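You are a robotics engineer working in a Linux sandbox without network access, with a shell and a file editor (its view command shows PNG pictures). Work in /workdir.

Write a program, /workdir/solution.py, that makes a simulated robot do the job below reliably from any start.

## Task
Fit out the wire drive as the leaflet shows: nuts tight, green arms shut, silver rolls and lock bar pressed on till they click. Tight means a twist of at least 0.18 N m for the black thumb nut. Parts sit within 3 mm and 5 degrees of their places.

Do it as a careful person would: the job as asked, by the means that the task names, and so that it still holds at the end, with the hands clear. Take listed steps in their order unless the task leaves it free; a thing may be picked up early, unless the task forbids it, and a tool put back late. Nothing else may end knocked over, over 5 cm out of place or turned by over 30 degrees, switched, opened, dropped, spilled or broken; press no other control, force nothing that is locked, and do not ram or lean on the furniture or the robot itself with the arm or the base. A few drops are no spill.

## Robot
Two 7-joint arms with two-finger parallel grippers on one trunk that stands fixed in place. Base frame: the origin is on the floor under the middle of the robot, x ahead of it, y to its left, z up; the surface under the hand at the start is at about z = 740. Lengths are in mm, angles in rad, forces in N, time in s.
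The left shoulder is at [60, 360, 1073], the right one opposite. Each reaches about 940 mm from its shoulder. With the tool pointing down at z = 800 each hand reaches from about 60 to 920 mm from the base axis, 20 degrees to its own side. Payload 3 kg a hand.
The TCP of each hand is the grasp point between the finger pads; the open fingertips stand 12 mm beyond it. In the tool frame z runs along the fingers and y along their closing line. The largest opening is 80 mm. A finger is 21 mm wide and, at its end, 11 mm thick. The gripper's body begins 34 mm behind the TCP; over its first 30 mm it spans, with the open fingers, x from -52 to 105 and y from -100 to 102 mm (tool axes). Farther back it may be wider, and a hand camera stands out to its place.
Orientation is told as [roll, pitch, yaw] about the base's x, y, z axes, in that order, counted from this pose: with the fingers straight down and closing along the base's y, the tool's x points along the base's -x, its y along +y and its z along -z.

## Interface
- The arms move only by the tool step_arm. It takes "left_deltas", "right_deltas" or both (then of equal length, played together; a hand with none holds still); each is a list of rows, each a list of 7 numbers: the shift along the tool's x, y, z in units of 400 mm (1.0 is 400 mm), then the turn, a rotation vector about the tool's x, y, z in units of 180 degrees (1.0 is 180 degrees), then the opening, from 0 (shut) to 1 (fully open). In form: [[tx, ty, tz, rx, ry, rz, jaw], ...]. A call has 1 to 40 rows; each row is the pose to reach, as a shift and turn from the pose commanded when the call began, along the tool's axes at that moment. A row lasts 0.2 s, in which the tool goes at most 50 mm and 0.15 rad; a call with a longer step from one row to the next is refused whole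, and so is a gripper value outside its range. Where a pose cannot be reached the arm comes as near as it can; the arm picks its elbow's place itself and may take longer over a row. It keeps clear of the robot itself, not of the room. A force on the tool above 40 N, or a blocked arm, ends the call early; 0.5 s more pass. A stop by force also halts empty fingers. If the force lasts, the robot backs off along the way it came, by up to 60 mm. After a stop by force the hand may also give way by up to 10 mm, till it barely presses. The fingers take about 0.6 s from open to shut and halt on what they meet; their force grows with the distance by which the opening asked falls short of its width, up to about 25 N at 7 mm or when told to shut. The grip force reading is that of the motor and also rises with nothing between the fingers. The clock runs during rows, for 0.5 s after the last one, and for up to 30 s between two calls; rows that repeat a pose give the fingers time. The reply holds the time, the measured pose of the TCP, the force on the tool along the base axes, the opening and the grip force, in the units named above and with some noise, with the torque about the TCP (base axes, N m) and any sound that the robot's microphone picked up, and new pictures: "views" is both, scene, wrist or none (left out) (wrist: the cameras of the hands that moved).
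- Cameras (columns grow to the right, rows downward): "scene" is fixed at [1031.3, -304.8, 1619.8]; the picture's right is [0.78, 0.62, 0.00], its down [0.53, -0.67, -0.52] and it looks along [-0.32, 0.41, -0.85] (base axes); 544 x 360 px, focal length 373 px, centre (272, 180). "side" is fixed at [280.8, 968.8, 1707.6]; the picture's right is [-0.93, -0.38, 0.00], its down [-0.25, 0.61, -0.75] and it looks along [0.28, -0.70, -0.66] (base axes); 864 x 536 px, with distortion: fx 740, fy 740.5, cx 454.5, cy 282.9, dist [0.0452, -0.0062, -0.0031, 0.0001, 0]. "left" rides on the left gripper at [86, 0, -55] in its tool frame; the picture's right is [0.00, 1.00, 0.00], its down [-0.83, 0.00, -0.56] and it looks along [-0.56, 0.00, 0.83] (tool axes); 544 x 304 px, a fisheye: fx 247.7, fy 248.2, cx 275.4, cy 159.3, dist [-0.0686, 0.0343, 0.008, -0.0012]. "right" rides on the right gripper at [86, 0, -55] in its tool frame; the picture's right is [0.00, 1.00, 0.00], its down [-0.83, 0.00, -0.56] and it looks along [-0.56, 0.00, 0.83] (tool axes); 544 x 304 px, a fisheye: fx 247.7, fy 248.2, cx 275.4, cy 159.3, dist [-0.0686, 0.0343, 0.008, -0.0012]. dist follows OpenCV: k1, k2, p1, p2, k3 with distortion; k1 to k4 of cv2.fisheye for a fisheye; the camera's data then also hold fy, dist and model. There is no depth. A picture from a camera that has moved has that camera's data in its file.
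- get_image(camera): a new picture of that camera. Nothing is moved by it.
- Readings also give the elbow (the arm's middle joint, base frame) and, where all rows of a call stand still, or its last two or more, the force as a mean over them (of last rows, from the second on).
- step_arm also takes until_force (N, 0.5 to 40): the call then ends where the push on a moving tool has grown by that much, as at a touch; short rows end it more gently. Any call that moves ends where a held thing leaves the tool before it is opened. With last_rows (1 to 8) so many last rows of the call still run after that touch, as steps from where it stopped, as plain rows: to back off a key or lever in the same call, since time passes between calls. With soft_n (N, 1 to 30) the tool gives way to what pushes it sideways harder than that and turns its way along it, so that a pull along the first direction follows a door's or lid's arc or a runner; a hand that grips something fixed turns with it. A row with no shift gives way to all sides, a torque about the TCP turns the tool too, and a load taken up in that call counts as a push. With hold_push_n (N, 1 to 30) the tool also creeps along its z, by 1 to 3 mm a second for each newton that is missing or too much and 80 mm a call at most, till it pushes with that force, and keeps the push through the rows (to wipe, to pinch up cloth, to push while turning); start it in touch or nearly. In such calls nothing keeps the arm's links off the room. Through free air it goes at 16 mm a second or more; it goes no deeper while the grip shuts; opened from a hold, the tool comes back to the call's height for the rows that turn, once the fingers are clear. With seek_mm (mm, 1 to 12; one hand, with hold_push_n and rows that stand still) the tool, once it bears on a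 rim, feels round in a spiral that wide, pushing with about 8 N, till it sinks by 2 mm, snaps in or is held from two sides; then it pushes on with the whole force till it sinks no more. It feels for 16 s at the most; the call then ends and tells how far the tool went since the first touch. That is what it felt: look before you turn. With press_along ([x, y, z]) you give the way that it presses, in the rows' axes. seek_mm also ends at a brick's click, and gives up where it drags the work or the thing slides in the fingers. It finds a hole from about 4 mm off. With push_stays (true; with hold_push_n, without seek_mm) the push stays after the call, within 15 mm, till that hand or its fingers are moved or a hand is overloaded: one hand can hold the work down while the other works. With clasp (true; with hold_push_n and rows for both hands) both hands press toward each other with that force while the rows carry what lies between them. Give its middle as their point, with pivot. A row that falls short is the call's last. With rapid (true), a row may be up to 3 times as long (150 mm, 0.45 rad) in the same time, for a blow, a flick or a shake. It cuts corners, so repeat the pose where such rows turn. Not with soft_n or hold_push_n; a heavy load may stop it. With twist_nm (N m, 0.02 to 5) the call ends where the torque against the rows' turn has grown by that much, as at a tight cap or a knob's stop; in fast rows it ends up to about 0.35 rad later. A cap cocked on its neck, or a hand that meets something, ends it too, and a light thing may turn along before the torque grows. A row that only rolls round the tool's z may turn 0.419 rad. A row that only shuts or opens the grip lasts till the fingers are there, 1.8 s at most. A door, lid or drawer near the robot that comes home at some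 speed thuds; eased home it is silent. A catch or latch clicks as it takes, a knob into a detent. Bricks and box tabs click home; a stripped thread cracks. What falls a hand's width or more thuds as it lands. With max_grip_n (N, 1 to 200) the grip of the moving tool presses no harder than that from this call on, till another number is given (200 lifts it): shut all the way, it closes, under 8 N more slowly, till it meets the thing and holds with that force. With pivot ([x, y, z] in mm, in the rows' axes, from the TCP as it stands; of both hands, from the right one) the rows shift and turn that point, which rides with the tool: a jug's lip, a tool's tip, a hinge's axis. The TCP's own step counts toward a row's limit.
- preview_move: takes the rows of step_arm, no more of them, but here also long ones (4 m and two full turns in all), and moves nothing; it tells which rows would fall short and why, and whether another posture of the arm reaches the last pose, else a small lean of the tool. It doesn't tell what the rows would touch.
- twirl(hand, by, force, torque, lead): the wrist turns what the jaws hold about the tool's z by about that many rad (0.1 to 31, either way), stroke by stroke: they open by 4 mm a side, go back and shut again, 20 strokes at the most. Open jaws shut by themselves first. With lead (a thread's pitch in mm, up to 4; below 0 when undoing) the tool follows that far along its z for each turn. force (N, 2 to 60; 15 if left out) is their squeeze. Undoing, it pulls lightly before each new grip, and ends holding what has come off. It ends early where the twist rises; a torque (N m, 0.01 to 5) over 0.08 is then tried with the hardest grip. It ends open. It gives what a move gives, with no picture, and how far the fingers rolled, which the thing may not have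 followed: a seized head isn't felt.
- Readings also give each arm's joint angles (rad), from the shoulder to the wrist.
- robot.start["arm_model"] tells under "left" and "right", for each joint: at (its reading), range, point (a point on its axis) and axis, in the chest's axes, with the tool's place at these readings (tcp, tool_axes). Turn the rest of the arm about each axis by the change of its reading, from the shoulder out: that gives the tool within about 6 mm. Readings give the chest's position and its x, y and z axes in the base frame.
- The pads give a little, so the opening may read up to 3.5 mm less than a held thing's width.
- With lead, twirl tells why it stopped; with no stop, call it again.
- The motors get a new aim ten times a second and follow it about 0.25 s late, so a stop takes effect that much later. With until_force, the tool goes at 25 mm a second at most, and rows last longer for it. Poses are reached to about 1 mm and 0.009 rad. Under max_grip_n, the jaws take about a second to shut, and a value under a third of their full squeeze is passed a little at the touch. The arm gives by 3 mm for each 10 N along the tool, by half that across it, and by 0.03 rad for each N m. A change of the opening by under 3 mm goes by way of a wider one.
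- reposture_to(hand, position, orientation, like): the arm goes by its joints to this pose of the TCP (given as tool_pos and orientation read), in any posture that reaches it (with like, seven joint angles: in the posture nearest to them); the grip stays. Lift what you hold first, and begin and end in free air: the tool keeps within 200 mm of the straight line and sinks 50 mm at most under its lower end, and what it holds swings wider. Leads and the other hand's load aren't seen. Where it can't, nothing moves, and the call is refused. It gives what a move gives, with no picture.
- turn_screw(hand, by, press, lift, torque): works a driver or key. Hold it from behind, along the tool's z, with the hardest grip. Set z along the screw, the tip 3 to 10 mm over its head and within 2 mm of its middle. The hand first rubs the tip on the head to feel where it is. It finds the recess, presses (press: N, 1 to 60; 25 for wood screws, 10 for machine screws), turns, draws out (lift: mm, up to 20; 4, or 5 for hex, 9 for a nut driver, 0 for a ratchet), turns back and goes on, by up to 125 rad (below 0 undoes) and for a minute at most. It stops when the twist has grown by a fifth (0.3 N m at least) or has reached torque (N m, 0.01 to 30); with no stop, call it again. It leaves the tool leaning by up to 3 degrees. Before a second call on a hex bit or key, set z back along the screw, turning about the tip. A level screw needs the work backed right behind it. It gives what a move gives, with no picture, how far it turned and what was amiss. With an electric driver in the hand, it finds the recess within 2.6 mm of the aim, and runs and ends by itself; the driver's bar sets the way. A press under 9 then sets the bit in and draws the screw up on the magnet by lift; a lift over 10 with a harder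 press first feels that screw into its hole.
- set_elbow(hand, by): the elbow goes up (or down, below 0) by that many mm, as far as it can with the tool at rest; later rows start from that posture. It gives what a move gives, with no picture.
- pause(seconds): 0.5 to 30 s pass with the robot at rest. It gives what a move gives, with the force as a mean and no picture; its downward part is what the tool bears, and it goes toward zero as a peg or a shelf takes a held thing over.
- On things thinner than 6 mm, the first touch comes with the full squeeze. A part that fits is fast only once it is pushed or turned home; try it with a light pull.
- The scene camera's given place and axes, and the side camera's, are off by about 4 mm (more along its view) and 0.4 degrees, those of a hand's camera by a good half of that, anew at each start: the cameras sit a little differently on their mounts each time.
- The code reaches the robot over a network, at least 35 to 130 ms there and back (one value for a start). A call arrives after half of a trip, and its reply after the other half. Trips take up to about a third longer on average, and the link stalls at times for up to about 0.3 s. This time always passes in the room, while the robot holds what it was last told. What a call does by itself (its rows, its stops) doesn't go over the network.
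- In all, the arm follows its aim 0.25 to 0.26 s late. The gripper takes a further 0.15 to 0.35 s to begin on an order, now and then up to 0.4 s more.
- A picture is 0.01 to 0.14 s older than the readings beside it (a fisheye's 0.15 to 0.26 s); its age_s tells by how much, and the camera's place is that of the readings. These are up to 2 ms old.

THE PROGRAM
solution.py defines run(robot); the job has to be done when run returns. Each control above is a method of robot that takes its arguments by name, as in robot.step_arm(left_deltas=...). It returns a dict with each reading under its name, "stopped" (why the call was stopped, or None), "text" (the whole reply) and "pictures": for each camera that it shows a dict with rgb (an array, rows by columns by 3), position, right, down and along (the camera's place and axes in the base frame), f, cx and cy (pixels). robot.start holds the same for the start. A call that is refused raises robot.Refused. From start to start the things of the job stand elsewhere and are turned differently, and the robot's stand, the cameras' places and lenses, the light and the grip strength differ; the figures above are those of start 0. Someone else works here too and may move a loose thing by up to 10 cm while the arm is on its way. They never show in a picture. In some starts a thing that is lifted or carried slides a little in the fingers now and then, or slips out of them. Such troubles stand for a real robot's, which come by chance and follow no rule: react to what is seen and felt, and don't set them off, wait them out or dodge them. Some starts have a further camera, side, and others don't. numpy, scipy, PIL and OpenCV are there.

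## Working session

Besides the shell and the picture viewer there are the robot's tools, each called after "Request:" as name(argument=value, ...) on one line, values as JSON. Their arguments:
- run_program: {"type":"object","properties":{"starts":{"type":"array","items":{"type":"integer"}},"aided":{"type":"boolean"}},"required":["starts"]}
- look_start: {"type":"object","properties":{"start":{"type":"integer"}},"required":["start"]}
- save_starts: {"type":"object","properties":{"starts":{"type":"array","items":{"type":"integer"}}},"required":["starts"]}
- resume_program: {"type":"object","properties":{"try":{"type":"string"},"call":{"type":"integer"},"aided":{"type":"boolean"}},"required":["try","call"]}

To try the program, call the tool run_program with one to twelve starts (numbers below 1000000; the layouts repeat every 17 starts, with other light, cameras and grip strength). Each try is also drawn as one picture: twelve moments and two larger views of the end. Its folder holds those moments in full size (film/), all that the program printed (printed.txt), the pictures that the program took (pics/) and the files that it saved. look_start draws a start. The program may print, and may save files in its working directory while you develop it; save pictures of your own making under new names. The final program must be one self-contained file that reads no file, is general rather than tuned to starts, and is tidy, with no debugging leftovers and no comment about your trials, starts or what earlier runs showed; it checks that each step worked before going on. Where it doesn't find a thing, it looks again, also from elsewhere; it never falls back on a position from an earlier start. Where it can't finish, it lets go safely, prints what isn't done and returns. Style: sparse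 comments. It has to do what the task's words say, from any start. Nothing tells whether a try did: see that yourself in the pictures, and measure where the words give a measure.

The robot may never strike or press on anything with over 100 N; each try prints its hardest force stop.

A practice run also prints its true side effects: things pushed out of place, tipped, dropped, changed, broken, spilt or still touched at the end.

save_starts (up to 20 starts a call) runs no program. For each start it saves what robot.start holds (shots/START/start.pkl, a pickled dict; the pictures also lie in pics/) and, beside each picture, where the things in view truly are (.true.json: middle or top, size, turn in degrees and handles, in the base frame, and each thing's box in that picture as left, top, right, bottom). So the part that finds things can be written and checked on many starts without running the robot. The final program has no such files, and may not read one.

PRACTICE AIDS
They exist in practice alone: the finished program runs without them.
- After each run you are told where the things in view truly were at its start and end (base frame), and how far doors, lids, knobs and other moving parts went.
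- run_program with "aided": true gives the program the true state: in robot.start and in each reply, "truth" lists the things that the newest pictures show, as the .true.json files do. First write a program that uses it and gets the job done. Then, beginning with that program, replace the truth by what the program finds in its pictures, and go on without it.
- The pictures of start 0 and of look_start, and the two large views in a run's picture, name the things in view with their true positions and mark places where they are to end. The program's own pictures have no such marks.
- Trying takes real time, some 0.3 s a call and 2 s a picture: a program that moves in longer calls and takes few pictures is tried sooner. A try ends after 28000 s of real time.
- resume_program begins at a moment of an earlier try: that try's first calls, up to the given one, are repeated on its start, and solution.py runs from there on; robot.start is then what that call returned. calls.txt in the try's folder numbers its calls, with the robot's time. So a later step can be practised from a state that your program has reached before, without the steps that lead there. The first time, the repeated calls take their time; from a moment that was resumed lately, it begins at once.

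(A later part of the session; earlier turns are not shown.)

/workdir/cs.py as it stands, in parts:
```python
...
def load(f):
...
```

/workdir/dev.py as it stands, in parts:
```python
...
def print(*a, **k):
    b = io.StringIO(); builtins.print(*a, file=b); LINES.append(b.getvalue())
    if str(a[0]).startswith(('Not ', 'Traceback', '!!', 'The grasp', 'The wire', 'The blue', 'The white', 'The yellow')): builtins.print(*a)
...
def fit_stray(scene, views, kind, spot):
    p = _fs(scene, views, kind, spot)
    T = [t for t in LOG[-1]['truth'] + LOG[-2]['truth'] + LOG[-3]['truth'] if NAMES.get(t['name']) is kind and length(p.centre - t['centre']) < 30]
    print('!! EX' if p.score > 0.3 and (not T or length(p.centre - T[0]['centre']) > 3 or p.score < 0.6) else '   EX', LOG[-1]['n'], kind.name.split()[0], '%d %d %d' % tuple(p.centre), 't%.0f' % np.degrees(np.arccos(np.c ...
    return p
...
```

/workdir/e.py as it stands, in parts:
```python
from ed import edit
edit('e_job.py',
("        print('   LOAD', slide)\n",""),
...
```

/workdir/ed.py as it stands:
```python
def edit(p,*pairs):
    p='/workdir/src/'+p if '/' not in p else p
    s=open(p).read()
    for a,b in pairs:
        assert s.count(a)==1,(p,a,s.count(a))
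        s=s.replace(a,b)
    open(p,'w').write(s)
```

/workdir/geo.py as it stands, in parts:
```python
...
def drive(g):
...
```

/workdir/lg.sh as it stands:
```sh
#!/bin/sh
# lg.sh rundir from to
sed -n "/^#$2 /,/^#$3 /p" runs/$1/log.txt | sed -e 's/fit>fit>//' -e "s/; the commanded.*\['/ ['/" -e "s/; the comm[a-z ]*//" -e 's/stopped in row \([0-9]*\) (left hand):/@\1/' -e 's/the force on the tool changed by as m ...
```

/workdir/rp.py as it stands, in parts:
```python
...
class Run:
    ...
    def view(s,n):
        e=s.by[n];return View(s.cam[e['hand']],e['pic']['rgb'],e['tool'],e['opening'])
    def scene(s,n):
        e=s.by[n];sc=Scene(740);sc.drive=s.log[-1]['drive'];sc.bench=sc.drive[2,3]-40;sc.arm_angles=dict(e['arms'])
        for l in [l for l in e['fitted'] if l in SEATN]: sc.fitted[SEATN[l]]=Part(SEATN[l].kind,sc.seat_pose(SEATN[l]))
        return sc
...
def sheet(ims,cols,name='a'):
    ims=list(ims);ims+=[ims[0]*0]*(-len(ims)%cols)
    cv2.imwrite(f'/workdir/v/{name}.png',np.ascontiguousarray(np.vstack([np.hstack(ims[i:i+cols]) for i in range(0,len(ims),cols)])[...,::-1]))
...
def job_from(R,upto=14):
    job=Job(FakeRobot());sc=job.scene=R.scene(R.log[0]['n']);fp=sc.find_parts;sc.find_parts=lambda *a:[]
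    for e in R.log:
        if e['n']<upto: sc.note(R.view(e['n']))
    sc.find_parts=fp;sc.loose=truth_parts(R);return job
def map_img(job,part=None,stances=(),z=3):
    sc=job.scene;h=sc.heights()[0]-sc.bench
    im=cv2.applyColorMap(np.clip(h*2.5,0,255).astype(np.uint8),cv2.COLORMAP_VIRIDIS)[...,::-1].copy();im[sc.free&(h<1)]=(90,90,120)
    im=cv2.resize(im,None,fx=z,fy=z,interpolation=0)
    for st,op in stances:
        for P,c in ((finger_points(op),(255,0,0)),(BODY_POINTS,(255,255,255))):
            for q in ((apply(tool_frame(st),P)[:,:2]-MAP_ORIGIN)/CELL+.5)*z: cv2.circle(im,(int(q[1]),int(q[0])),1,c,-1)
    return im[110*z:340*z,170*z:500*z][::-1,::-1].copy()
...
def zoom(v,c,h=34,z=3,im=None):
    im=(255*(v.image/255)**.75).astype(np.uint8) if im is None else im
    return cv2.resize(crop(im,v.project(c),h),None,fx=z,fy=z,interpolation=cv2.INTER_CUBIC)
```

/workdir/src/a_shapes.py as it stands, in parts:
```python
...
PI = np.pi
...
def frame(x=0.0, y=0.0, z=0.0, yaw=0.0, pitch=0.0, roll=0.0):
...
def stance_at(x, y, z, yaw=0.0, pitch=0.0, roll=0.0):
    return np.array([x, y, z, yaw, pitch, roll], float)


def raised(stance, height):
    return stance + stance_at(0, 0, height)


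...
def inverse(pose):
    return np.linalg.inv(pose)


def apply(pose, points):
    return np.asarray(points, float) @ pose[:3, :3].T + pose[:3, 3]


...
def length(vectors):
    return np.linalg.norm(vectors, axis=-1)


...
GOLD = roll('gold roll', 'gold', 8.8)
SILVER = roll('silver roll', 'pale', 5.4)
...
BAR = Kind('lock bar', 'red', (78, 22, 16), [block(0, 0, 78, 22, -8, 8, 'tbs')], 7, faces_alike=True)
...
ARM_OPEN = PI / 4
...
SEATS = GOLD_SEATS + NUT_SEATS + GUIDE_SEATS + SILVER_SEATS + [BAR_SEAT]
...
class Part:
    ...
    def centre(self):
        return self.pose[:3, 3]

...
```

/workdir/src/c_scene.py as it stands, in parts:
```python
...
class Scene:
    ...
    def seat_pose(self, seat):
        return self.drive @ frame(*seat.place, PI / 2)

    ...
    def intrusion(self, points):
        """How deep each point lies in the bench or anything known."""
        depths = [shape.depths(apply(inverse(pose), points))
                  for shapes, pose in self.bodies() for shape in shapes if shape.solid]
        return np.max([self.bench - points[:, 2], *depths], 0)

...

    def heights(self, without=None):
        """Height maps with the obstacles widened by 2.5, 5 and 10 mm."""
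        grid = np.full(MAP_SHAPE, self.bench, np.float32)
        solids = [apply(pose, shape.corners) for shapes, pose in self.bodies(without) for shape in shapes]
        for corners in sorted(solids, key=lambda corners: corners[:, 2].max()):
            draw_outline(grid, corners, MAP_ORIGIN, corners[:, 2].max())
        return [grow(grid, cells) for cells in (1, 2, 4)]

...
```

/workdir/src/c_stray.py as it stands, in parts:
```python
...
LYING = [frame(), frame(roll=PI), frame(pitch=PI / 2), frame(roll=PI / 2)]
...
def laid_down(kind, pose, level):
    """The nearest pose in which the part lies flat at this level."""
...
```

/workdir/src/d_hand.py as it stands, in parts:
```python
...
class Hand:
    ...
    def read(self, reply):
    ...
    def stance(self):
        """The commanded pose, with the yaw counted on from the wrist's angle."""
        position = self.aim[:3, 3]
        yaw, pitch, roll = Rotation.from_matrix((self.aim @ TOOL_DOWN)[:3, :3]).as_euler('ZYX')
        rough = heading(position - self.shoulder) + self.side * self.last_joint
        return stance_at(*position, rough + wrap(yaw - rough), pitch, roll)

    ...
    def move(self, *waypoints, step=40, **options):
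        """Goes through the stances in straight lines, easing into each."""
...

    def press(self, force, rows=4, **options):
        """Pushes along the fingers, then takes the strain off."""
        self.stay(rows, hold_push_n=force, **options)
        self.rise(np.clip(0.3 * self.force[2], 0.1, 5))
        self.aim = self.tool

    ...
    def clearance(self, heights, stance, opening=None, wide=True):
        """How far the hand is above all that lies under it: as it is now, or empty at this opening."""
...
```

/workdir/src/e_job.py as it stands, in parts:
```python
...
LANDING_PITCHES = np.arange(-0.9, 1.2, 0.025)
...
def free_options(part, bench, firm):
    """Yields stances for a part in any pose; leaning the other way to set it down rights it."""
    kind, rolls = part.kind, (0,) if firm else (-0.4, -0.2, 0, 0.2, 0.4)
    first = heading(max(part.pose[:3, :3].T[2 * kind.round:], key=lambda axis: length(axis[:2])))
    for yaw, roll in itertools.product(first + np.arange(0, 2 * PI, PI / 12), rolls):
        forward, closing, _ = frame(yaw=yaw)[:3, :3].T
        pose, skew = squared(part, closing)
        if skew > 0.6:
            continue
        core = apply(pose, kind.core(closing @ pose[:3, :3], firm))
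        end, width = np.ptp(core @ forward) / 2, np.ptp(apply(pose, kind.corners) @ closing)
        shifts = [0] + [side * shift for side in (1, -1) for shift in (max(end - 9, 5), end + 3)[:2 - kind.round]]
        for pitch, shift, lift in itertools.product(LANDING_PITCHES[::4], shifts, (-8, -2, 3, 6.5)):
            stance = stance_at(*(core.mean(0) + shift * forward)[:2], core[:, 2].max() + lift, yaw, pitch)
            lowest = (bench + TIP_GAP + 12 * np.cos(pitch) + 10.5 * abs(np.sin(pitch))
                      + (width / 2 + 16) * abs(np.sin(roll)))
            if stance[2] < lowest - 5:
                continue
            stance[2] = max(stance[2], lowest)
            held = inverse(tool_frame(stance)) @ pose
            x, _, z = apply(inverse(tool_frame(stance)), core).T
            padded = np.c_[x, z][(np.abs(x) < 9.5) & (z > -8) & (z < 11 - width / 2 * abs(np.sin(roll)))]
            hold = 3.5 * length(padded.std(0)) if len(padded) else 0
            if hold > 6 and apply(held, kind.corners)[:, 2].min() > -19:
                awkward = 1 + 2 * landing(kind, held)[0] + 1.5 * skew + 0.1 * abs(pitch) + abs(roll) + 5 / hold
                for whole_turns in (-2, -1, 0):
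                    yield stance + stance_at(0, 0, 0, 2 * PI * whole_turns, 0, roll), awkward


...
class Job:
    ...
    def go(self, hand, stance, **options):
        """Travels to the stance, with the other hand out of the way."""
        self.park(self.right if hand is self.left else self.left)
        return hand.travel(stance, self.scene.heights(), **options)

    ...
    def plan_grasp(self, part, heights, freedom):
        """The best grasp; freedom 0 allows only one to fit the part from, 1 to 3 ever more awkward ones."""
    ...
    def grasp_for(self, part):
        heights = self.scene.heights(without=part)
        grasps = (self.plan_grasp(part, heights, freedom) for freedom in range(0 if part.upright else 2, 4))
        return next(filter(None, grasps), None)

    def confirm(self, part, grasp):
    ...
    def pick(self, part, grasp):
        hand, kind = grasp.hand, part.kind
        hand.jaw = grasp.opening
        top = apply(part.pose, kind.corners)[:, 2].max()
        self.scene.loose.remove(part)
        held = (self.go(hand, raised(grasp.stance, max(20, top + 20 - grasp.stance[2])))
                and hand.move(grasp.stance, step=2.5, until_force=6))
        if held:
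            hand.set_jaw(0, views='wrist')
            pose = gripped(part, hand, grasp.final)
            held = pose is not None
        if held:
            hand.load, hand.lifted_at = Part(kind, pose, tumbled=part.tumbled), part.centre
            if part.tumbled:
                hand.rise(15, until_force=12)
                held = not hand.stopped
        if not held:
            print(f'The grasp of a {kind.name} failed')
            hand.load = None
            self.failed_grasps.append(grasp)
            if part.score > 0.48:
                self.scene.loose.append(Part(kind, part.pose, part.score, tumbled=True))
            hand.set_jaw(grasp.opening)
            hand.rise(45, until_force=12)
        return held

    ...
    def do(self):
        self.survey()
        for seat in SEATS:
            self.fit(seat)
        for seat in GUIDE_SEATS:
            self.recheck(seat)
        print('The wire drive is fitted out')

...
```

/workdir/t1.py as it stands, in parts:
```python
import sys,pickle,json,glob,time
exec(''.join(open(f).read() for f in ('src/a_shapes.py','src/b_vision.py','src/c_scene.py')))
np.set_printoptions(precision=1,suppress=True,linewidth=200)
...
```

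```bash
cd /workdir && ./lg.sh 051_start427 218 345 150 | grep -v "look_round" | cut -c1-150 | head -120; grep -n -B8 "grasp of a gold" runs/051_start42[78]/log.txt | cut -c1-260
```

```text
#218 1104 l insert>go  p[717.3, -22.7, 833.9] o[0.0, -0.007, -1.698] j11.2 F[0.1, -0.2, 0.0] E1180  
!! INJECT 218 white guide [717.2 -22.3 833.1  -1.7   0.    0. ]
#219 1105 l insert>set_jaw>stay  p[717.2, -22.7, 833.2] o[-0.007, 0.0, -1.698] j19.3 F[0.1, -0.1, -0.6] E1180  
The white guide slipped out of the fingers
#220 1107 l find_fallen>rise>move  p[717.1, -22.2, 900.0] o[-0.007, 0.0, -1.698] j19.3 F[-0.5, 0.0, -0.2] E1207  
#221 1108 r find_fallen>rise>move  p[430.2, -519.1, 1002.1] o[0.002, 0.0, 0.0] j33.8 F[0.2, -0.3, -0.4] E1398  
#222 1112 l find_fallen>hunt>look_from>go {views: wrist} p[823.1, 265.7, 900.5] o[0.004, 0.002, 0.0] j79.9 F[-0.2, 0.0, 0.6] E1202  
#223 1115 l find_fallen>hunt>look_from>go {views: wrist} p[822.9, 265.9, 900.4] o[0.001, 0.0, -1.101] j79.9 F[0.6, -0.9, -0.3] E1201  
#224 1119 l find_fallen>hunt>look_from>go {views: wrist} p[796.6, 193.0, 900.8] o[0.0, -0.005, 0.0] j79.9 F[0.8, 0.3, 0.6] E1221  
#225 1122 l find_fallen>hunt>look_from>go {views: wrist} p[797.5, 192.9, 900.6] o[0.005, -0.003, -1.1] j79.9 F[0.6, -0.3, -0.1] E1220  
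#226 1126 l find_fallen>hunt>look_from>go {views: wrist} p[770.3, 121.1, 900.4] o[-0.002, -0.002, 0.0] j79.9 F[-0.7, -0.9, 0.0] E1226  
   EX 232 white 662 139 769 t147 s-0.47 ?
!! EX 239 white 716 -52 798 t114 s0.52 e1 t116
#240 1194 r find_fallen>hunt>look_from>go>park  p[429.6, -520.1, 1000.1] o[-0.002, 0.003, -0.002] j80.0 F[1.5, -0.5, -0.5] E1390  
#241 1198 l find_fallen>hunt>look_from>go {views: wrist} p[770.0, 121.3, 900.4] o[0.0, 0.002, -1.096] j79.9 F[0.5, -0.7, 1.4] E1226  
#242 1202 l find_fallen>hunt>look_from>go {views: wrist} p[744.1, 49.1, 899.9] o[0.002, 0.0, 0.0] j79.9 F[-0.9, 0.2, 0.1] E1222  
   EX 248 white 665 -38 769 t90 s-1.27 ?
#249 1233 l find_fallen>hunt>look_from>go {views: wrist} p[743.9, 48.8, 900.2] o[0.0, -0.002, -1.1] j79.9 F[-0.3, 0.3, -0.3] E1223  
#250 1236 l find_fallen>hunt>look_from>go {views: wrist} p[717.3, -22.5, 899.8] o[-0.002, 0.004, 0.002] j79.9 F[0.0, -0.3, 0.1] E1208  
#251 1240 l find_fallen>hunt>look_from>go {views: wrist} p[717.2, -22.7, 900.0] o[0.002, 0.005, -1.098] j79.9 F[0.5, 0.7, 0.5] E1211  
#252 1243 l find_fallen>hunt>look_from>go {views: wrist} p[629.4, 299.5, 940.9] o[-0.002, 0.002, -0.004] j79.9 F[0.8, 0.5, -0.7] E1358  
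#253 1246 l find_fallen>hunt>look_from>go {views: wrist} p[770.2, 300.6, 940.5] o[-0.002, 0.002, 0.003] j79.9 F[-0.5, 0.0, 0.3] E1270  
#254 1249 l find_fallen>hunt>look_from>go>park  p[430.2, 520.4, 1001.2] o[-0.002, 0.002, 0.005] j79.9 F[-0.4, 0.1, -0.6] E1387  
#255 1253 r find_fallen>hunt>look_from>go {views: wrist} p[631.1, -149.1, 940.8] o[-0.002, 0.0, 0.002] j80.0 F[0.1, -0.6, 1.1] E1342  
#256 1255 r find_fallen>hunt>look_from>go {views: wrist} p[760.9, -149.3, 940.7] o[0.0, 0.0, 0.002] j80.0 F[0.0, -0.1, -0.4] E1257  
#257 1258 r find_fallen>hunt>look_from>go {views: wrist} p[760.5, -319.7, 940.9] o[0.0, 0.0, 0.002] j80.0 F[0.1, 0.8, 0.0] E1285  
#258 1260 r find_fallen>hunt>look_from>go {views: wrist} p[630.9, -320.1, 940.2] o[0.0, 0.0, 0.002] j80.0 F[-0.7, -0.3, -0.4] E1362  
#259 1263 r find_fallen>hunt>look_from>go>park  p[429.0, -519.5, 999.3] o[0.0, -0.002, 0.002] j80.0 F[0.4, 0.2, -0.1] E1391  
#260 1267 l find_fallen>hunt>look_from>go {views: wrist} p[529.2, 79.7, 939.1] o[0.0, 0.002, -0.003] j79.9 F[0.9, -0.4, -1.2] E1372  
#261 1270 l find_fallen>hunt>look_from>go {views: wrist} p[630.3, 469.6, 940.5] o[0.0, 0.002, -0.003] j79.9 F[-0.6, -0.6, -0.1] E1355  
#262 1273 l find_fallen>hunt>look_from>go {views: wrist} p[769.4, 470.7, 940.4] o[0.0, 0.002, -0.003] j79.9 F[0.1, 0.3, -0.6] E1272  
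#263 1277 l find_fallen>hunt>look_from>go {views: wrist} p[639.8, 309.2, 930.7] o[-0.002, 0.0, -1.569] j79.9 F[-0.7, -0.3, 0.2] E1353  
#264 1280 l find_fallen>hunt>look_from>go {views: wrist} p[779.7, 310.6, 931.0] o[-0.002, 0.0, -1.569] j79.9 F[0.3, 0.5, 0.6] E1266  
#265 1284 l find_fallen>hunt>look_from>go>park  p[429.8, 519.4, 999.7] o[-0.001, -0.005, -0.004] j79.9 F[0.2, -0.4, 0.3] E1395  
#266 1288 r find_fallen>hunt>look_from>go {views: wrist} p[641.2, -210.6, 930.0] o[0.005, -0.002, 1.572] j80.0 F[-0.4, -0.3, 0.4] E1346  
#267 1290 r find_fallen>hunt>look_from>go {views: wrist} p[781.1, -209.4, 930.7] o[-0.002, 0.004, 1.573] j80.0 F[-1.0, 0.5, -0.3] E1248  
   EX 273 white 568 -210 861 t17 s-0.15 ?
#274 1324 r find_fallen>hunt>look_from>go>park  p[430.6, -520.2, 1000.9] o[0.0, -0.003, -0.002] j80.0 F[-0.1, -0.7, -0.6] E1344  
#275 1329 l find_fallen>hunt>look_from>go {views: wrist} p[780.4, 110.3, 910.6] o[0.0, -0.002, -1.194] j79.9 F[0.4, 0.3, 0.7] E1215  
#276 1334 l find_fallen>hunt>look_from>go {views: wrist} p[780.6, 110.3, 909.8] o[-0.002, 0.002, 1.201] j79.9 F[0.1, 0.6, 0.2] E1207  
#277 1340 l find_fallen>hunt>look_from>go  p[675.0, 68.2, 916.2] o[0.002, 0.009, -1.62] j79.9 F[-0.7, 0.6, 0.6] E1296  
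#278 1343 l find_fallen>hunt>look_from>go {views: wrist} p[630.8, 50.4, 919.7] o[0.004, 0.002, -2.792] j79.9 F[-0.7, 0.0, 0.3] E1315  
   EX 285 white 664 -41 769 t145 s-0.79 ?
#286 1380 l find_fallen>hunt>look_from>go  p[653.2, 215.9, 913.5] o[-0.002, 0.0, -1.628] j79.9 F[0.2, 0.4, -0.1] E1332  
#287 1384 l find_fallen>hunt>look_from>go {views: wrist} p[629.4, 300.0, 920.7] o[0.0, 0.0, -2.794] j79.9 F[0.8, -0.3, -0.1] E1356  
   EX 295 white 715 -52 799 t115 s0.67 e1 t116
#296 1429 r fetch>pick>go>travel>rise>move  p[717.3, -54.0, 875.4] o[-0.002, 0.005, -1.168] j26.5 F[0.1, -0.9, 0.6] E1164  
#297 1430 r fetch>pick>go>travel>lift_elbow {by: 250} p[717.3, -54.1, 875.1] o[-0.002, 0.005, -1.17] j26.5 F[-0.2, 0.4, -0.7] E1164  [right hand out o
#298 1435 r fetch>pick>go  p[714.8, -76.9, 867.6] o[0.0, -0.888, 1.522] j26.5 F[0.5, 0.8, -0.1] E1054  
#299 1436 r fetch>pick>go  p[715.2, -77.2, 867.2] o[-0.002, -0.901, 1.569] j26.5 F[1.2, 0.4, -0.4] E1059  
#300 1439 r fetch>pick>go>travel>lift_elbow {by: 250} p[715.2, -77.0, 867.9] o[-0.004, -0.902, 1.567] j26.5 F[0.3, -0.2, 0.2] E1225  [right hand out o
#301 1440 r fetch>pick>go  p[715.0, -75.6, 836.3] o[0.0, -0.899, 1.56] j26.5 F[0.3, -0.4, 0.0] E1197  
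#302 1443 r fetch>pick>move {until_force: 6} p[715.0, -76.2, 809.0] o[0.0, -0.899, 1.56] j26.5 F[0.0, 0.0, 0.8] E1162  
#303 1444 r fetch>pick>set_jaw>stay {views: wrist} p[715.0, -76.2, 809.0] o[0.0, -0.899, 1.56] j10.9 F[0.2, 0.2, 0.0] E1162  
#304 1446 r fetch>pick>rise>move {until_force: 12} p[714.8, -75.8, 824.1] o[0.0, -0.899, 1.56] j10.9 F[-0.6, -0.1, 0.6] E1171  
#305 1447 r fetch>set_down>set_down>go>travel>rise>move  p[715.0, -76.4, 834.3] o[0.0, -0.899, 1.56] j10.9 F[0.3, -0.4, 0.8] E1175  
#306 1448 r fetch>set_down>set_down>go>travel>lift_elbow {by: 250} p[715.1, -76.0, 833.4] o[0.002, -0.899, 1.56] j10.9 F[0.9, 0.4, 0.2] E1202  [right 
#307 1453 r fetch>set_down>set_down>go  p[594.7, -30.9, 825.3] o[0.005, 1.094, 2.766] j10.9 F[-0.5, 0.2, -0.5] E1162  
#308 1454 r fetch>set_down>set_down>go  p[595.5, -29.9, 819.1] o[0.005, 1.094, 2.768] j10.9 F[-0.1, -0.4, 0.0] E1155  
#309 1455 r fetch>set_down>set_down>go>travel>lift_elbow {by: 250} p[595.6, -30.0, 819.1] o[0.005, 1.094, 2.768] j10.9 F[0.5, -1.0, 0.0] E1155  [right
#310 1456 r fetch>set_down>set_down>go  p[594.9, -30.3, 788.3] o[0.002, 1.107, 2.763] j10.9 F[-0.3, -0.2, 0.0] E1120  
#311 1459 r fetch>set_down>set_down>move {until_force: 3} p[595.0, -29.8, 774.0] o[0.002, 1.107, 2.765] j10.9 F[0.5, 0.5, 0.1] E1105 stopped in row 10
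#312 1460 r fetch>set_down>set_down>release>set_jaw>stay  p[595.0, -29.8, 774.0] o[0.002, 1.107, 2.763] j20.5 F[-0.8, 0.6, 0.1] E1105  
#313 1463 r fetch>set_down>set_down>release>rise>move {views: wrist} p[594.8, -29.8, 814.3] o[0.002, 1.107, 2.765] j20.5 F[0.3, 0.2, 0.4] E1126  
!! SET 313 r white 612 -36 t0
   EX 321 white 613 -37 757 t0 s0.74 e1 t0
#322 1508 l fetch>pick>go  p[612.5, -37.7, 811.7] o[-0.005, 0.002, -1.646] j25.7 F[0.2, 0.4, 0.9] E1224  
#323 1513 l fetch>pick>go  p[613.1, -37.4, 793.7] o[0.004, 0.002, 2.749] j25.7 F[-0.5, 0.3, 0.4] E1185  
#324 1515 l fetch>pick>move {until_force: 6} p[613.4, -37.3, 772.0] o[0.002, 0.006, 2.751] j25.7 F[-1.4, -0.3, 0.6] E1177 @10 touch
The grasp of a white guide failed
#325 1516 l fetch>pick>set_jaw>stay  p[613.4, -37.4, 772.0] o[0.002, 0.006, 2.751] j25.7 F[-0.3, 0.7, -0.4] E1177  
#326 1520 l fetch>pick>rise>move {until_force: 12} p[613.7, -37.2, 817.0] o[0.003, 0.004, 2.749] j25.7 F[0.1, 0.0, -0.2] E1200  
   EX 333 white 613 -37 757 t0 s0.77 e1 t0
#334 1560 l fetch>pick>go  p[613.9, -37.5, 795.2] o[0.002, -0.347, -0.394] j25.8 F[0.0, -0.6, -0.8] E1253  
#335 1562 l fetch>pick>move {until_force: 6} p[613.5, -37.1, 769.5] o[0.002, -0.346, -0.394] j25.8 F[-1.6, 0.6, 0.7] E1236  
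#336 1564 l fetch>pick>set_jaw>stay {views: wrist} p[613.4, -37.2, 769.4] o[0.002, -0.346, -0.394] j11.3 F[0.2, 0.2, -0.1] E1236  
#337 1565 l fetch>pick>rise>move {until_force: 12} p[613.3, -37.3, 784.3] o[0.002, -0.346, -0.394] j11.3 F[-0.5, 0.3, -0.1] E1246  
#338 1567 l fetch>set_down>set_down>go  p[595.0, -30.2, 783.8] o[0.0, -0.349, -0.395] j11.3 F[0.0, 1.0, -0.4] E1255  
#339 1569 l fetch>set_down>set_down>move {until_force: 3} p[594.6, -30.5, 769.4] o[0.002, -0.348, -0.393] j11.3 F[-0.1, -0.3, 0.8] E1248 @9 touch
#340 1571 l fetch>set_down>set_down>release>set_jaw>stay  p[594.6, -30.5, 769.3] o[0.0, -0.348, -0.393] j21.7 F[0.4, -0.3, -0.2] E1248  
#341 1573 l fetch>set_down>set_down>release>rise>move {views: wrist} p[594.7, -30.5, 809.3] o[0.002, -0.348, -0.393] j21.7 F[0.0, -0.5, 0.1] E1272  
!! SET 341 l white 594 -30 t0
runs/051_start427/log.txt-45-#27 102 l fit>fit>release>rise>move {'views': 'wrist'} p[694.1, 85.7, 840.8] o[0.002, -0.005, -1.566] j46.6 F[-0.1, 0.3, 0.5] E1219  
runs/051_start427/log.txt-46-   SITS left gold roll
runs/051_start427/log.txt-47-== FIT right gold roll
runs/051_start427/log.txt-48-#28 104 l fit>fit>fetch>confirm>look_from>go>travel>move {'views': 'wrist'} p[599.5, 343.3, 819.8] o[0.005, -0.005, -0.874] j55.7 F[-0.5, -0.5, 0.5] E1312  
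runs/051_start427/log.txt-49-   SAW gold [599.8 343.5] s0.97 e[-0.2  0.5]
runs/051_start427/log.txt-50-#29 106 l fit>fit>fetch>pick>go>travel>move  p[600.4, 343.0, 775.0] o[0.003, -0.003, -0.874] j55.7 F[0.6, -0.6, 0.7] E1288  
runs/051_start427/log.txt-51-#30 108 l fit>fit>fetch>pick>move {'until_force': 6} p[600.4, 343.5, 754.5] o[0.003, -0.002, -0.874] j55.7 F[0.6, 0.1, -0.5] E1272  
runs/051_start427/log.txt-52-#31 110 l fit>fit>fetch>pick>set_jaw>stay {'views': 'wrist'} p[600.4, 343.6, 754.4] o[0.003, -0.002, -0.874] j0.0 F[0.4, -0.8, 0.8] E1272  
runs/051_start427/log.txt:53:The grasp of a gold roll failed
--
runs/051_start428/log.txt-28-#15 75 r survey>search>look_from>go>travel>move {'views': 'wrist'} p[761.0, -148.9, 938.8] o[0.0, 0.002, -0.002] j79.8 F[0.7, 0.5, -0.4] E1259  
runs/051_start428/log.txt-29-   SAW lock [ 725.2 -235.9] s0.97 e[ 0.2 -0.9] 0d
runs/051_start428/log.txt-30-== FIT left gold roll
runs/051_start428/log.txt-31-#16 80 r fit>fit>fetch>confirm>look_from>go>park>travel>move  p[429.4, -520.3, 1000.1] o[0.002, 0.0, -0.002] j79.8 F[0.3, -0.2, 0.0] E1398  
runs/051_start428/log.txt-32-#17 83 l fit>fit>fetch>confirm>look_from>go>travel>move {'views': 'wrist'} p[693.9, 277.7, 821.6] o[0.002, 0.0, -1.051] j55.0 F[-0.8, -0.1, -0.1] E1254  
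runs/051_start428/log.txt-33-   SAW gold [696.7 278.1] s0.97 e[0.7 0.1] | gold [599.  196.3] s0.96 e[1.  0.3] | thumb [789.7 368.9] s0.91 e[-0.3 -0.1] | yellow [732.7 336.7] s0.86 e[ 0.7 -0.3] 1d | blue [743.6 386.7] s0.84 e[ 0.6 -0.3] -2d
runs/051_start428/log.txt-34-#18 86 l fit>fit>fetch>pick>go>travel>move  p[694.1, 277.4, 775.6] o[0.002, 0.0, -1.051] j55.0 F[0.2, 0.4, 0.7] E1231  
runs/051_start428/log.txt-35-#19 88 l fit>fit>fetch>pick>move {'until_force': 6} p[693.1, 276.8, 757.5] o[0.002, 0.0, -1.053] j55.0 F[-0.3, -0.3, 0.0] E1224  
runs/051_start428/log.txt:36:The grasp of a gold roll failed
```

```bash
cd /workdir && grep "^#19 " runs/051_start428/log.txt | cut -c1-400; ./lg.sh 051_start428 19 28 170; grep "^#324 " runs/051_start427/log.txt | cut -c1-400; echo; for d in runs/04[2-8]_* runs/051_*; do [ -f $d/log.txt ] && grep -H "pick>move {'until_force': 6}.*stopped" $d/log.txt | sed -e 's/runs.//' -e 's/.log.txt//' -e "s/ [a-z_>]*pick>move {'until_force': 6}//" | cut -c1-210; done
```

```text
#19 88 l fit>fit>fetch>pick>move {'until_force': 6} p[693.1, 276.8, 757.5] o[0.002, 0.0, -1.053] j55.0 F[-0.3, -0.3, 0.0] E1224  
#19 88 l fetch>pick>move {until_force: 6} p[693.1, 276.8, 757.5] o[0.002, 0.0, -1.053] j55.0 F[-0.3, -0.3, 0.0] E1224  
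The grasp of a gold roll failed
#20 90 l fetch>pick>set_jaw>stay  p[693.3, 277.4, 756.9] o[0.002, 0.0, -1.051] j55.0 F[-0.8, 0.0, -0.4] E1219  
#21 92 l fetch>pick>rise>move {until_force: 12} p[694.6, 276.6, 801.5] o[0.002, 0.0, -1.051] j55.0 F[-0.4, 0.2, 0.5] E1248  
#22 96 l fetch>confirm>examine>look_round>look_from>go {views: wrist} p[696.9, 279.7, 818.1] o[-0.004, 0.005, 0.005] j80.0 F[-0.5, 0.1, -0.1] E1268  
#23 98 l fetch>confirm>examine>look_round>look_from>go {views: wrist} p[697.5, 278.8, 818.1] o[-0.002, 0.003, -1.098] j80.0 F[1.2, 0.3, -0.6] E1251  
#24 101 l fetch>confirm>examine>look_round>look_from>go {views: wrist} p[697.3, 278.2, 819.7] o[-0.002, -0.002, -2.196] j80.0 F[-0.5, 0.7, 0.7] E1235  
#25 104 l fetch>confirm>examine>look_round>look_from>go {views: wrist} p[697.1, 278.1, 819.1] o[-0.002, 0.0, 2.983] j80.0 F[0.1, -0.6, -0.1] E1212  
#26 110 l fetch>confirm>examine>look_round>look_from>go  p[696.6, 279.6, 818.8] o[-0.005, 0.0, -0.448] j80.0 F[0.1, 0.9, -0.1] E1263  
#27 113 l fetch>confirm>examine>look_round>look_from>go {views: wrist} p[696.7, 278.1, 819.5] o[0.002, 0.007, 1.204] j80.0 F[-0.5, 0.1, 0.4] E1278  
   EX 27 gold 696 278 746 t0 s0.94 e0 t0
#28 125 l fetch>pick>go  p[696.9, 278.6, 795.0] o[0.003, 0.002, -1.398] j55.0 F[-0.5, 0.6, -0.4] E1234  
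#324 1515 l fit>fit>fetch>pick>move {'until_force': 6} p[613.4, -37.3, 772.0] o[0.002, 0.006, 2.751] j25.7 F[-1.4, -0.3, 0.6] E1177 stopped in row 10 (left hand): the force on the tool changed by as much as was asked; the commanded pose now l 

046_start415:#29 116 l p[590.7, 282.6, 751.9] o[0.0, 0.0, -0.878] j55.9 F[-0.2, 0.4, 0.1] E1290 stopped in row 5 (left hand): the force on the tool passed its limit at 40 N (the readings are from after the  
051_start427:#324 1515 l p[613.4, -37.3, 772.0] o[0.002, 0.006, 2.751] j25.7 F[-1.4, -0.3, 0.6] E1177 stopped in row 10 (left hand): the force on the tool changed by as much as was asked; the commanded pose now
```

```bash
cd /workdir && export OMP_NUM_THREADS=1 OPENBLAS_NUM_THREADS=1; cat > t65.py <<'EOF'
from rp import *
R=Run('051_start424');job=job_from(R);sc=job.scene
s2=R.scene(209);sc.fitted=s2.fitted;sc.arm_angles=s2.arm_angles;sc.loose=[]
V=[R.view(e['n']) for e in R.log if 178<=e['n']<=184 and 'examine' in e['where']]
p=fit_stray(sc,V,SILVER,np.array([750,47,790.]));print(p.centre,p.score,sc.drive[:3,3]);sc.loose=[p]
pickle.dump(p.pose,open('p424.pkl','wb'))
sheet([zoom(v,p.centre,110,1) for v in V]+[cv2.resize(map_img(job,z=6)[450:900,700:1150],(220,220))],6)
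H=sc.heights(without=p)
best=[]
for yaw in np.arange(-PI,0,PI/36):
  for sh in range(-9,10,3):
    for op in (44,48,54):
      st=stance_at(*(p.centre+frame(yaw=yaw)[:3,0]*sh)[:2],p.centre[2]+6+12-4.5,yaw)
      best.append((round(job.left.clearance(H,st,op,False),1),round(yaw,2),sh,op))
print(sorted(best)[::-1][:12])
EOF
python t65.py
```

```text
[750.39  47.03 785.67] 0.7800752046748414 [759.95  50.07 779.67]
[(np.float64(1.6), np.float64(-2.97), 0, 44), (np.float64(1.6), np.float64(-3.05), -3, 44), (np.float64(-1.7), np.float64(-2.71), 6, 44), (np.float64(-1.7), np.float64(-2.79), 6, 44), (np.float64(-11.5), np.float64(-0.09), 3, 54), (np.float64(-11.5), np.float64(-0.09), 3, 48), (np.float64(-11.5), np.float64(-0.09), 0, 54), (np.float64(-11.5), np.float64(-0.09), 0, 48), (np.float64(-11.5), np.float64(-0.09), 0, 44), (np.float64(-11.5), np.float64(-0.09), -3, 54), (np.float64(-11.5), np.float64(-0.09), -3, 48), (np.float64(-11.5), np.float64(-0.09), -3, 44)]
```

View /workdir/v/a.png

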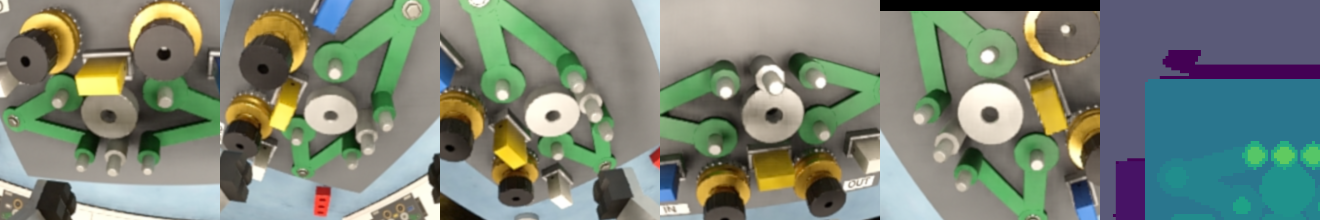

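```bash
cd /workdir && export OMP_NUM_THREADS=1 OPENBLAS_NUM_THREADS=1; python - <<'EOF'
from ed import edit
edit('c_scene.py',
('''    def heights(self, without=None):
        """Height maps with the obstacles widened by 2.5, 5 and 10 mm."""''','''    def heights(self, without=None, margins=(1, 2, 4)):
        """Height maps with the obstacles widened by so many cells."""'''),
("for cells in (1, 2, 4)]","for cells in margins]"))
edit('e_job.py',
("""        shifts = [0] + [side * shift for side in (1, -1) for shift in (max(end - 9, 5), end + 3)[:2 - kind.round]]
        for pitch, shift, lift in itertools.product(LANDING_PITCHES[::4], shifts, (-8, -2, 3, 6.5)):
""","""        shifts = [0] + [side * shift for side in (1, -1) for shift in (max(end - 9, 5), end + 3)[:2 - kind.round]]
        for pitch, shift, lift in itertools.product(LANDING_PITCHES[::4], shifts, (-8, -2, 3, 6.5, 8.6)[:5 - firm]):
"""),
("""        heights = self.scene.heights(without=part)
        grasps = (self.plan_grasp(part, heights, freedom) for freedom in range(0 if part.upright else 2, 4))
        return next(filter(None, grasps), None)
""","""        roomy, tight = self.scene.heights(part), self.scene.heights(part, margins=(0, 1, 2))
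        tries = [(roomy, freedom) for freedom in range(0 if part.upright else 2, 4)] + [(tight, 3)]
        return next(filter(None, (self.plan_grasp(part, *terms) for terms in tries)), None)
"""),
("""        held = (self.go(hand, raised(grasp.stance, max(20, top + 20 - grasp.stance[2])))
                and hand.move(grasp.stance, step=2.5, until_force=6))
""","""        held = self.go(hand, raised(grasp.stance, max(20, top + 20 - grasp.stance[2]))) and hand.descend(grasp.stance)
"""))
edit('d_hand.py',
('''    def press(self, force, rows=4, **options):''','''    def descend(self, stance):
        """Feels its way down to the stance; a touch just short of it will do."""
        for _ in range(2):
            if self.move(stance, step=2.5, until_force=6) or self.stopped:
                break
        return length(self.tool[:3, 3] - stance[:3]) < 3

    def press(self, force, rows=4, **options):'''))
EOF
cat > t66.py <<'EOF'
from rp import *
from multiprocessing import Pool
R=Run('051_start424');job=job_from(R);sc=job.scene;base=R.scene(209)
def stage(n):
    sc.fitted={s:Part(s.kind,sc.seat_pose(s)) for s in SEATS[:n]};sc.arm_angles={1:0.,-1:0.} if n>=7 else {1:ARM_OPEN,-1:ARM_OPEN};sc.loose=[]
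def samples(n,count):
    stage(n);kind=SEATS[n].kind;rng=np.random.default_rng(n);out=[]
    while len(out)<count:
        lying=LYING[rng.choice([0,0,0,2] if kind in (SILVER,GOLD) else [0,0,3] if kind is BAR else [0,1,2,3,3])]
        pose=laid_down(kind,sc.drive@frame(rng.uniform(-70,30),rng.uniform(-95,95),0,rng.uniform(0,2*PI))@lying,sc.drive[2,3])
        if sc.intrusion(apply(pose,kind.filling)+[0,0,.2]).max()<0.3: out.append((n,pose))
    return out
def one(a):
    n,pose=a;stage(n);part=Part(SEATS[n].kind,pose,.8,True);sc.loose=[part];t=time.time()
    roomy,tight=sc.heights(part),sc.heights(part,margins=(0,1,2))
    for k,(H,f) in enumerate([(roomy,0),(roomy,1),(roomy,2),(roomy,3),(tight,3)]):
        if f<2 and not part.upright: continue
        g=job.plan_grasp(part,H,f)
        if g: break
    return n,SEATS[n].label,apply(inverse(sc.drive),part.centre).round(),pose[2,:3].round(),k if g else None,g and (g.hand.name,g.stance.round(2),round(g.opening)),round(time.time()-t)
if __name__=='__main__':
    A=[(7,pickle.load(open('p424.pkl','rb')))]+[a for n,c in ((1,6),(3,8),(5,14),(6,8),(7,10),(8,6),(9,3)) for a in samples(n,c)]
    for r in Pool(2).imap(one,A):
        print(*r[1:5],r[5] if r[4] in (4,) else '',r[6],flush=True)
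EOF
timeout 570 python t66.py
```

```text
left silver roll [-10.  -3.   6.] [ 0. -0.  1.] None  94
right gold roll [-16. -32.   6.] [0. 0. 1.] 0  0
right gold roll [-19.  48.   6.] [0. 0. 1.] 1  4
right gold roll [-22.  75.  20.] [-1. -0.  0.] 2  3
right gold roll [-17. -67.  20.] [-1. -0.  0.] 2  4
right gold roll [-30. -39.  20.] [-1. -0.  0.] 2  2
right gold roll [-7. 37. 20.] [-1.  0.  0.] 2  2
right thumb nut [-18. -13.  12.] [0. 0. 1.] 0  0
right thumb nut [-11.  -5.  14.] [ 0.  1. -0.] 2  4
right thumb nut [-11.  32.  14.] [-0.  1.  0.] 2  5
right thumb nut [-18.  10.  12.] [-0.  0. -1.] 2  6
right thumb nut [ -3. -32.  14.] [-1.  0.  0.] 2  6
right thumb nut [-29. -45.  14.] [-1.  0.  0.] 2  3
right thumb nut [-33.  50.  14.] [-1. -0. -0.] 2  10
right thumb nut [-14.  31.  14.] [0. 1. 0.] 2  5
white guide [-65.  95.  17.] [0. 0. 1.] 1  1
white guide [ -0. -10.  17.] [ 0. -0. -1.] 2  6
white guide [-19. -50.  17.] [-0.  0. -1.] 2  6
white guide [-2. -7. 12.] [-1. -0.  0.] 2  8
white guide [-32.  39.  12.] [-1. -0.  0.] 2  8
white guide [-18.  12.  12.] [-1. -0.  0.] 2  5
white guide [-15.  -9.  17.] [ 0.  0. -1.] 2  4
white guide [-70. -84.  12.] [-1.  0.  0.] 2  5
white guide [-14.  20.   6.] [0. 1. 0.] 2  6
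white guide [-69.  95.  17.] [ 0.  0. -1.] 2  4
white guide [-12. -56.  17.] [0. 0. 1.] 0  0
white guide [-13.  14.  17.] [ 0.  0. -1.] 2  4
white guide [ -5. -45.  17.] [0. 0. 1.] 1  0
white guide [-18.  45.  12.] [-1.  0.  0.] 2  4
yellow guide [-26.  17.  17.] [ 0.  0. -1.] 2  4
yellow guide [-5. 18. 12.] [-1.  0.  0.] 2  5
yellow guide [-17.  70.  17.] [0. 0. 1.] 1  0
yellow guide [  1. -10.  17.] [0. 0. 1.] 1  1
yellow guide [-14.  50.  17.] [-0.  0. -1.] 2  4
yellow guide [-3. 52. 17.] [ 0.  0. -1.] 2  4
yellow guide [-2. 14.  6.] [0. 1. 0.] 2  9
yellow guide [-11.  47.  12.] [-1.  0.  0.] 2  4
left silver roll [-19.  -1.  20.] [-1.  0.  0.] 2  2
left silver roll [-12. -15.  20.] [-1.  0.  0.] 2  3
left silver roll [-13.   1.   6.] [0. 0. 1.] None  102
left silver roll [24. 85. 20.] [-1.  0.  0.] 2  2
left silver roll [ 25. -87.  20.] [-1.  0.  0.] 2  2
left silver roll [-23.  90.  20.] [-1.  0. -0.] 2  3
left silver roll [24. 85. 20.] [-1. -0.  0.] 2  2
left silver roll [-17. -12.  20.] [-1. -0.  0.] 2  3
left silver roll [-11.  -0.   6.] [0. 0. 1.] None  103
left silver roll [20. 92. 20.] [-1.  0.  0.] 2  2
right silver roll [-64. -84.  20.] [-1.  0. -0.] 2  11
right silver roll [ -3. -18.  20.] [-1. -0.  0.] 3  60
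right silver roll [-16.   1.  20.] [-1. -0.  0.] 2  3
right silver roll [29. 88. 20.] [-1. -0.  0.] 2  2
right silver roll [-11.  -4.   6.] [0. 0. 1.] None  86
right silver roll [-64.  92.  20.] [-1.  0.  0.] 2  2
lock bar [-63. -94.  11.] [0. 1. 0.] 2  4
lock bar [27. 86.  8.] [0. 0. 1.] 1  1
lock bar [27. 95.  8.] [0. 0. 1.] 1  1
```

```bash
cd /workdir && export OMP_NUM_THREADS=1 OPENBLAS_NUM_THREADS=1; python - <<'EOF'
from ed import edit
edit('e_job.py',
("(-8, -2, 3, 6.5, 8.6)[:5 - firm]","(-8, -2, 3, 6.5 if firm else 7.3)"),
("if hold > 6 and","if hold > (6 if firm else 4) and"))
s=open('t66.py').read()
s=s.replace("+[a for n,c in ((1,6),(3,8),(5,14),(6,8),(7,10),(8,6),(9,3)) for a in samples(n,c)]","+[(n,sc.drive@frame(x,y,6,yaw=1)@frame(pitch=1e-3)) for n,x,y in ((7,-13,1),(7,-11,0),(8,-11,-4),(7,-15,0),(7,-10,4),(8,-9.5,-7))]")
open('t67.py','w').write(s)
EOF
timeout 570 python t67.py
```

```text
left silver roll [-10.  -3.   6.] [ 0. -0.  1.] 4 ('left', array([755.37,  47.48, 798.97,   0.09,   0.  ,   0.  ]), 55) 68
left silver roll [-13.   1.   6.] [-0.  0.  1.] None  98
left silver roll [-11.   0.   6.] [-0.  0.  1.] 4 ('left', array([753.95,  49.83, 798.97,  -0.05,   0.  ,   0.  ]), 55) 76
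right silver roll [-11.  -4.   6.] [-0.  0.  1.] None  127
left silver roll [-15.   0.   6.] [-0.  0.  1.] None  127
left silver roll [-10.   4.   6.] [-0.  0.  1.] 4 ('left', array([754.95,  53.83, 798.97,  -0.05,   0.  ,   0.  ]), 55) 89
right silver roll [-10.  -7.   6.] [-0.  0.  1.] None  129
```

```bash
cd /workdir && export OMP_NUM_THREADS=1 OPENBLAS_NUM_THREADS=1; python - <<'EOF'
from ed import edit
edit('e_job.py',
("""        shifts = [0] + [side * shift for side in (1, -1) for shift in (max(end - 9, 5), end + 3)[:2 - kind.round]]
""","""        near = max(end - 9, 5)
        offsets = (near, near + 3)[:2 - firm] if kind.round else (near, end + 3)
        shifts = [0] + [side * offset for side in (1, -1) for offset in offsets]
"""))
EOF
cat > t68.py <<'EOF'
exec(open('t67.py').read().split("if __name__")[0])
import cProfile,pstats
pr=cProfile.Profile();pr.enable();print(one((7,sc.drive@frame(-13,1,6,yaw=1)@frame(pitch=1e-3))));pr.disable()
pstats.Stats(pr).sort_stats('cumtime').print_stats(14)
EOF
python t68.py | cut -c1-170
```

```text
(7, 'left silver roll', array([-13.,   1.,   6.]), array([-0.,  0.,  1.]), 4, ('left', array([754.94,  50.69, 798.97,  -0.05,   0.  ,   0.  ]), 55), 155)
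         41657872 function calls (41657860 primitive calls) in 154.594 seconds

   Ordered by: cumulative time
   List reduced from 207 to 14 due to restriction <14>

   ncalls  tottime  percall  cumtime  percall filename:lineno(function)
        1    0.050    0.050  154.593  154.593 <string>:13(one)
        5    1.796    0.359  154.533   30.907 <string>:1475(plan_grasp)
    28425    0.803    0.000   56.097    0.002 <string>:1338(shuts_freely)
   163947    9.257    0.000   53.628    0.000 <string>:1295(free_options)
    56850    0.244    0.000   36.145    0.001 <string>:1342(<genexpr>)
    28425    0.052    0.000   36.118    0.001 {built-in method builtins.all}
    28453    0.333    0.000   35.936    0.001 <string>:1163(clearance)
    33807    5.496    0.000   24.071    0.001 <string>:1326(fit_fingers)
   659874    6.244    0.000   19.745    0.000 <string>:68(tool_frame)
    28453    1.749    0.000   18.704    0.001 <string>:1073(housing)
    72807    2.140    0.000   18.131    0.000 <string>:1084(reaches)
    28689    1.735    0.000   17.280    0.001 <string>:1238(squared)
   783379   12.135    0.000   15.867    0.000 <string>:34(frame)
   186619    4.818    0.000   13.153    0.000 <string>:1059(wrist)
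```

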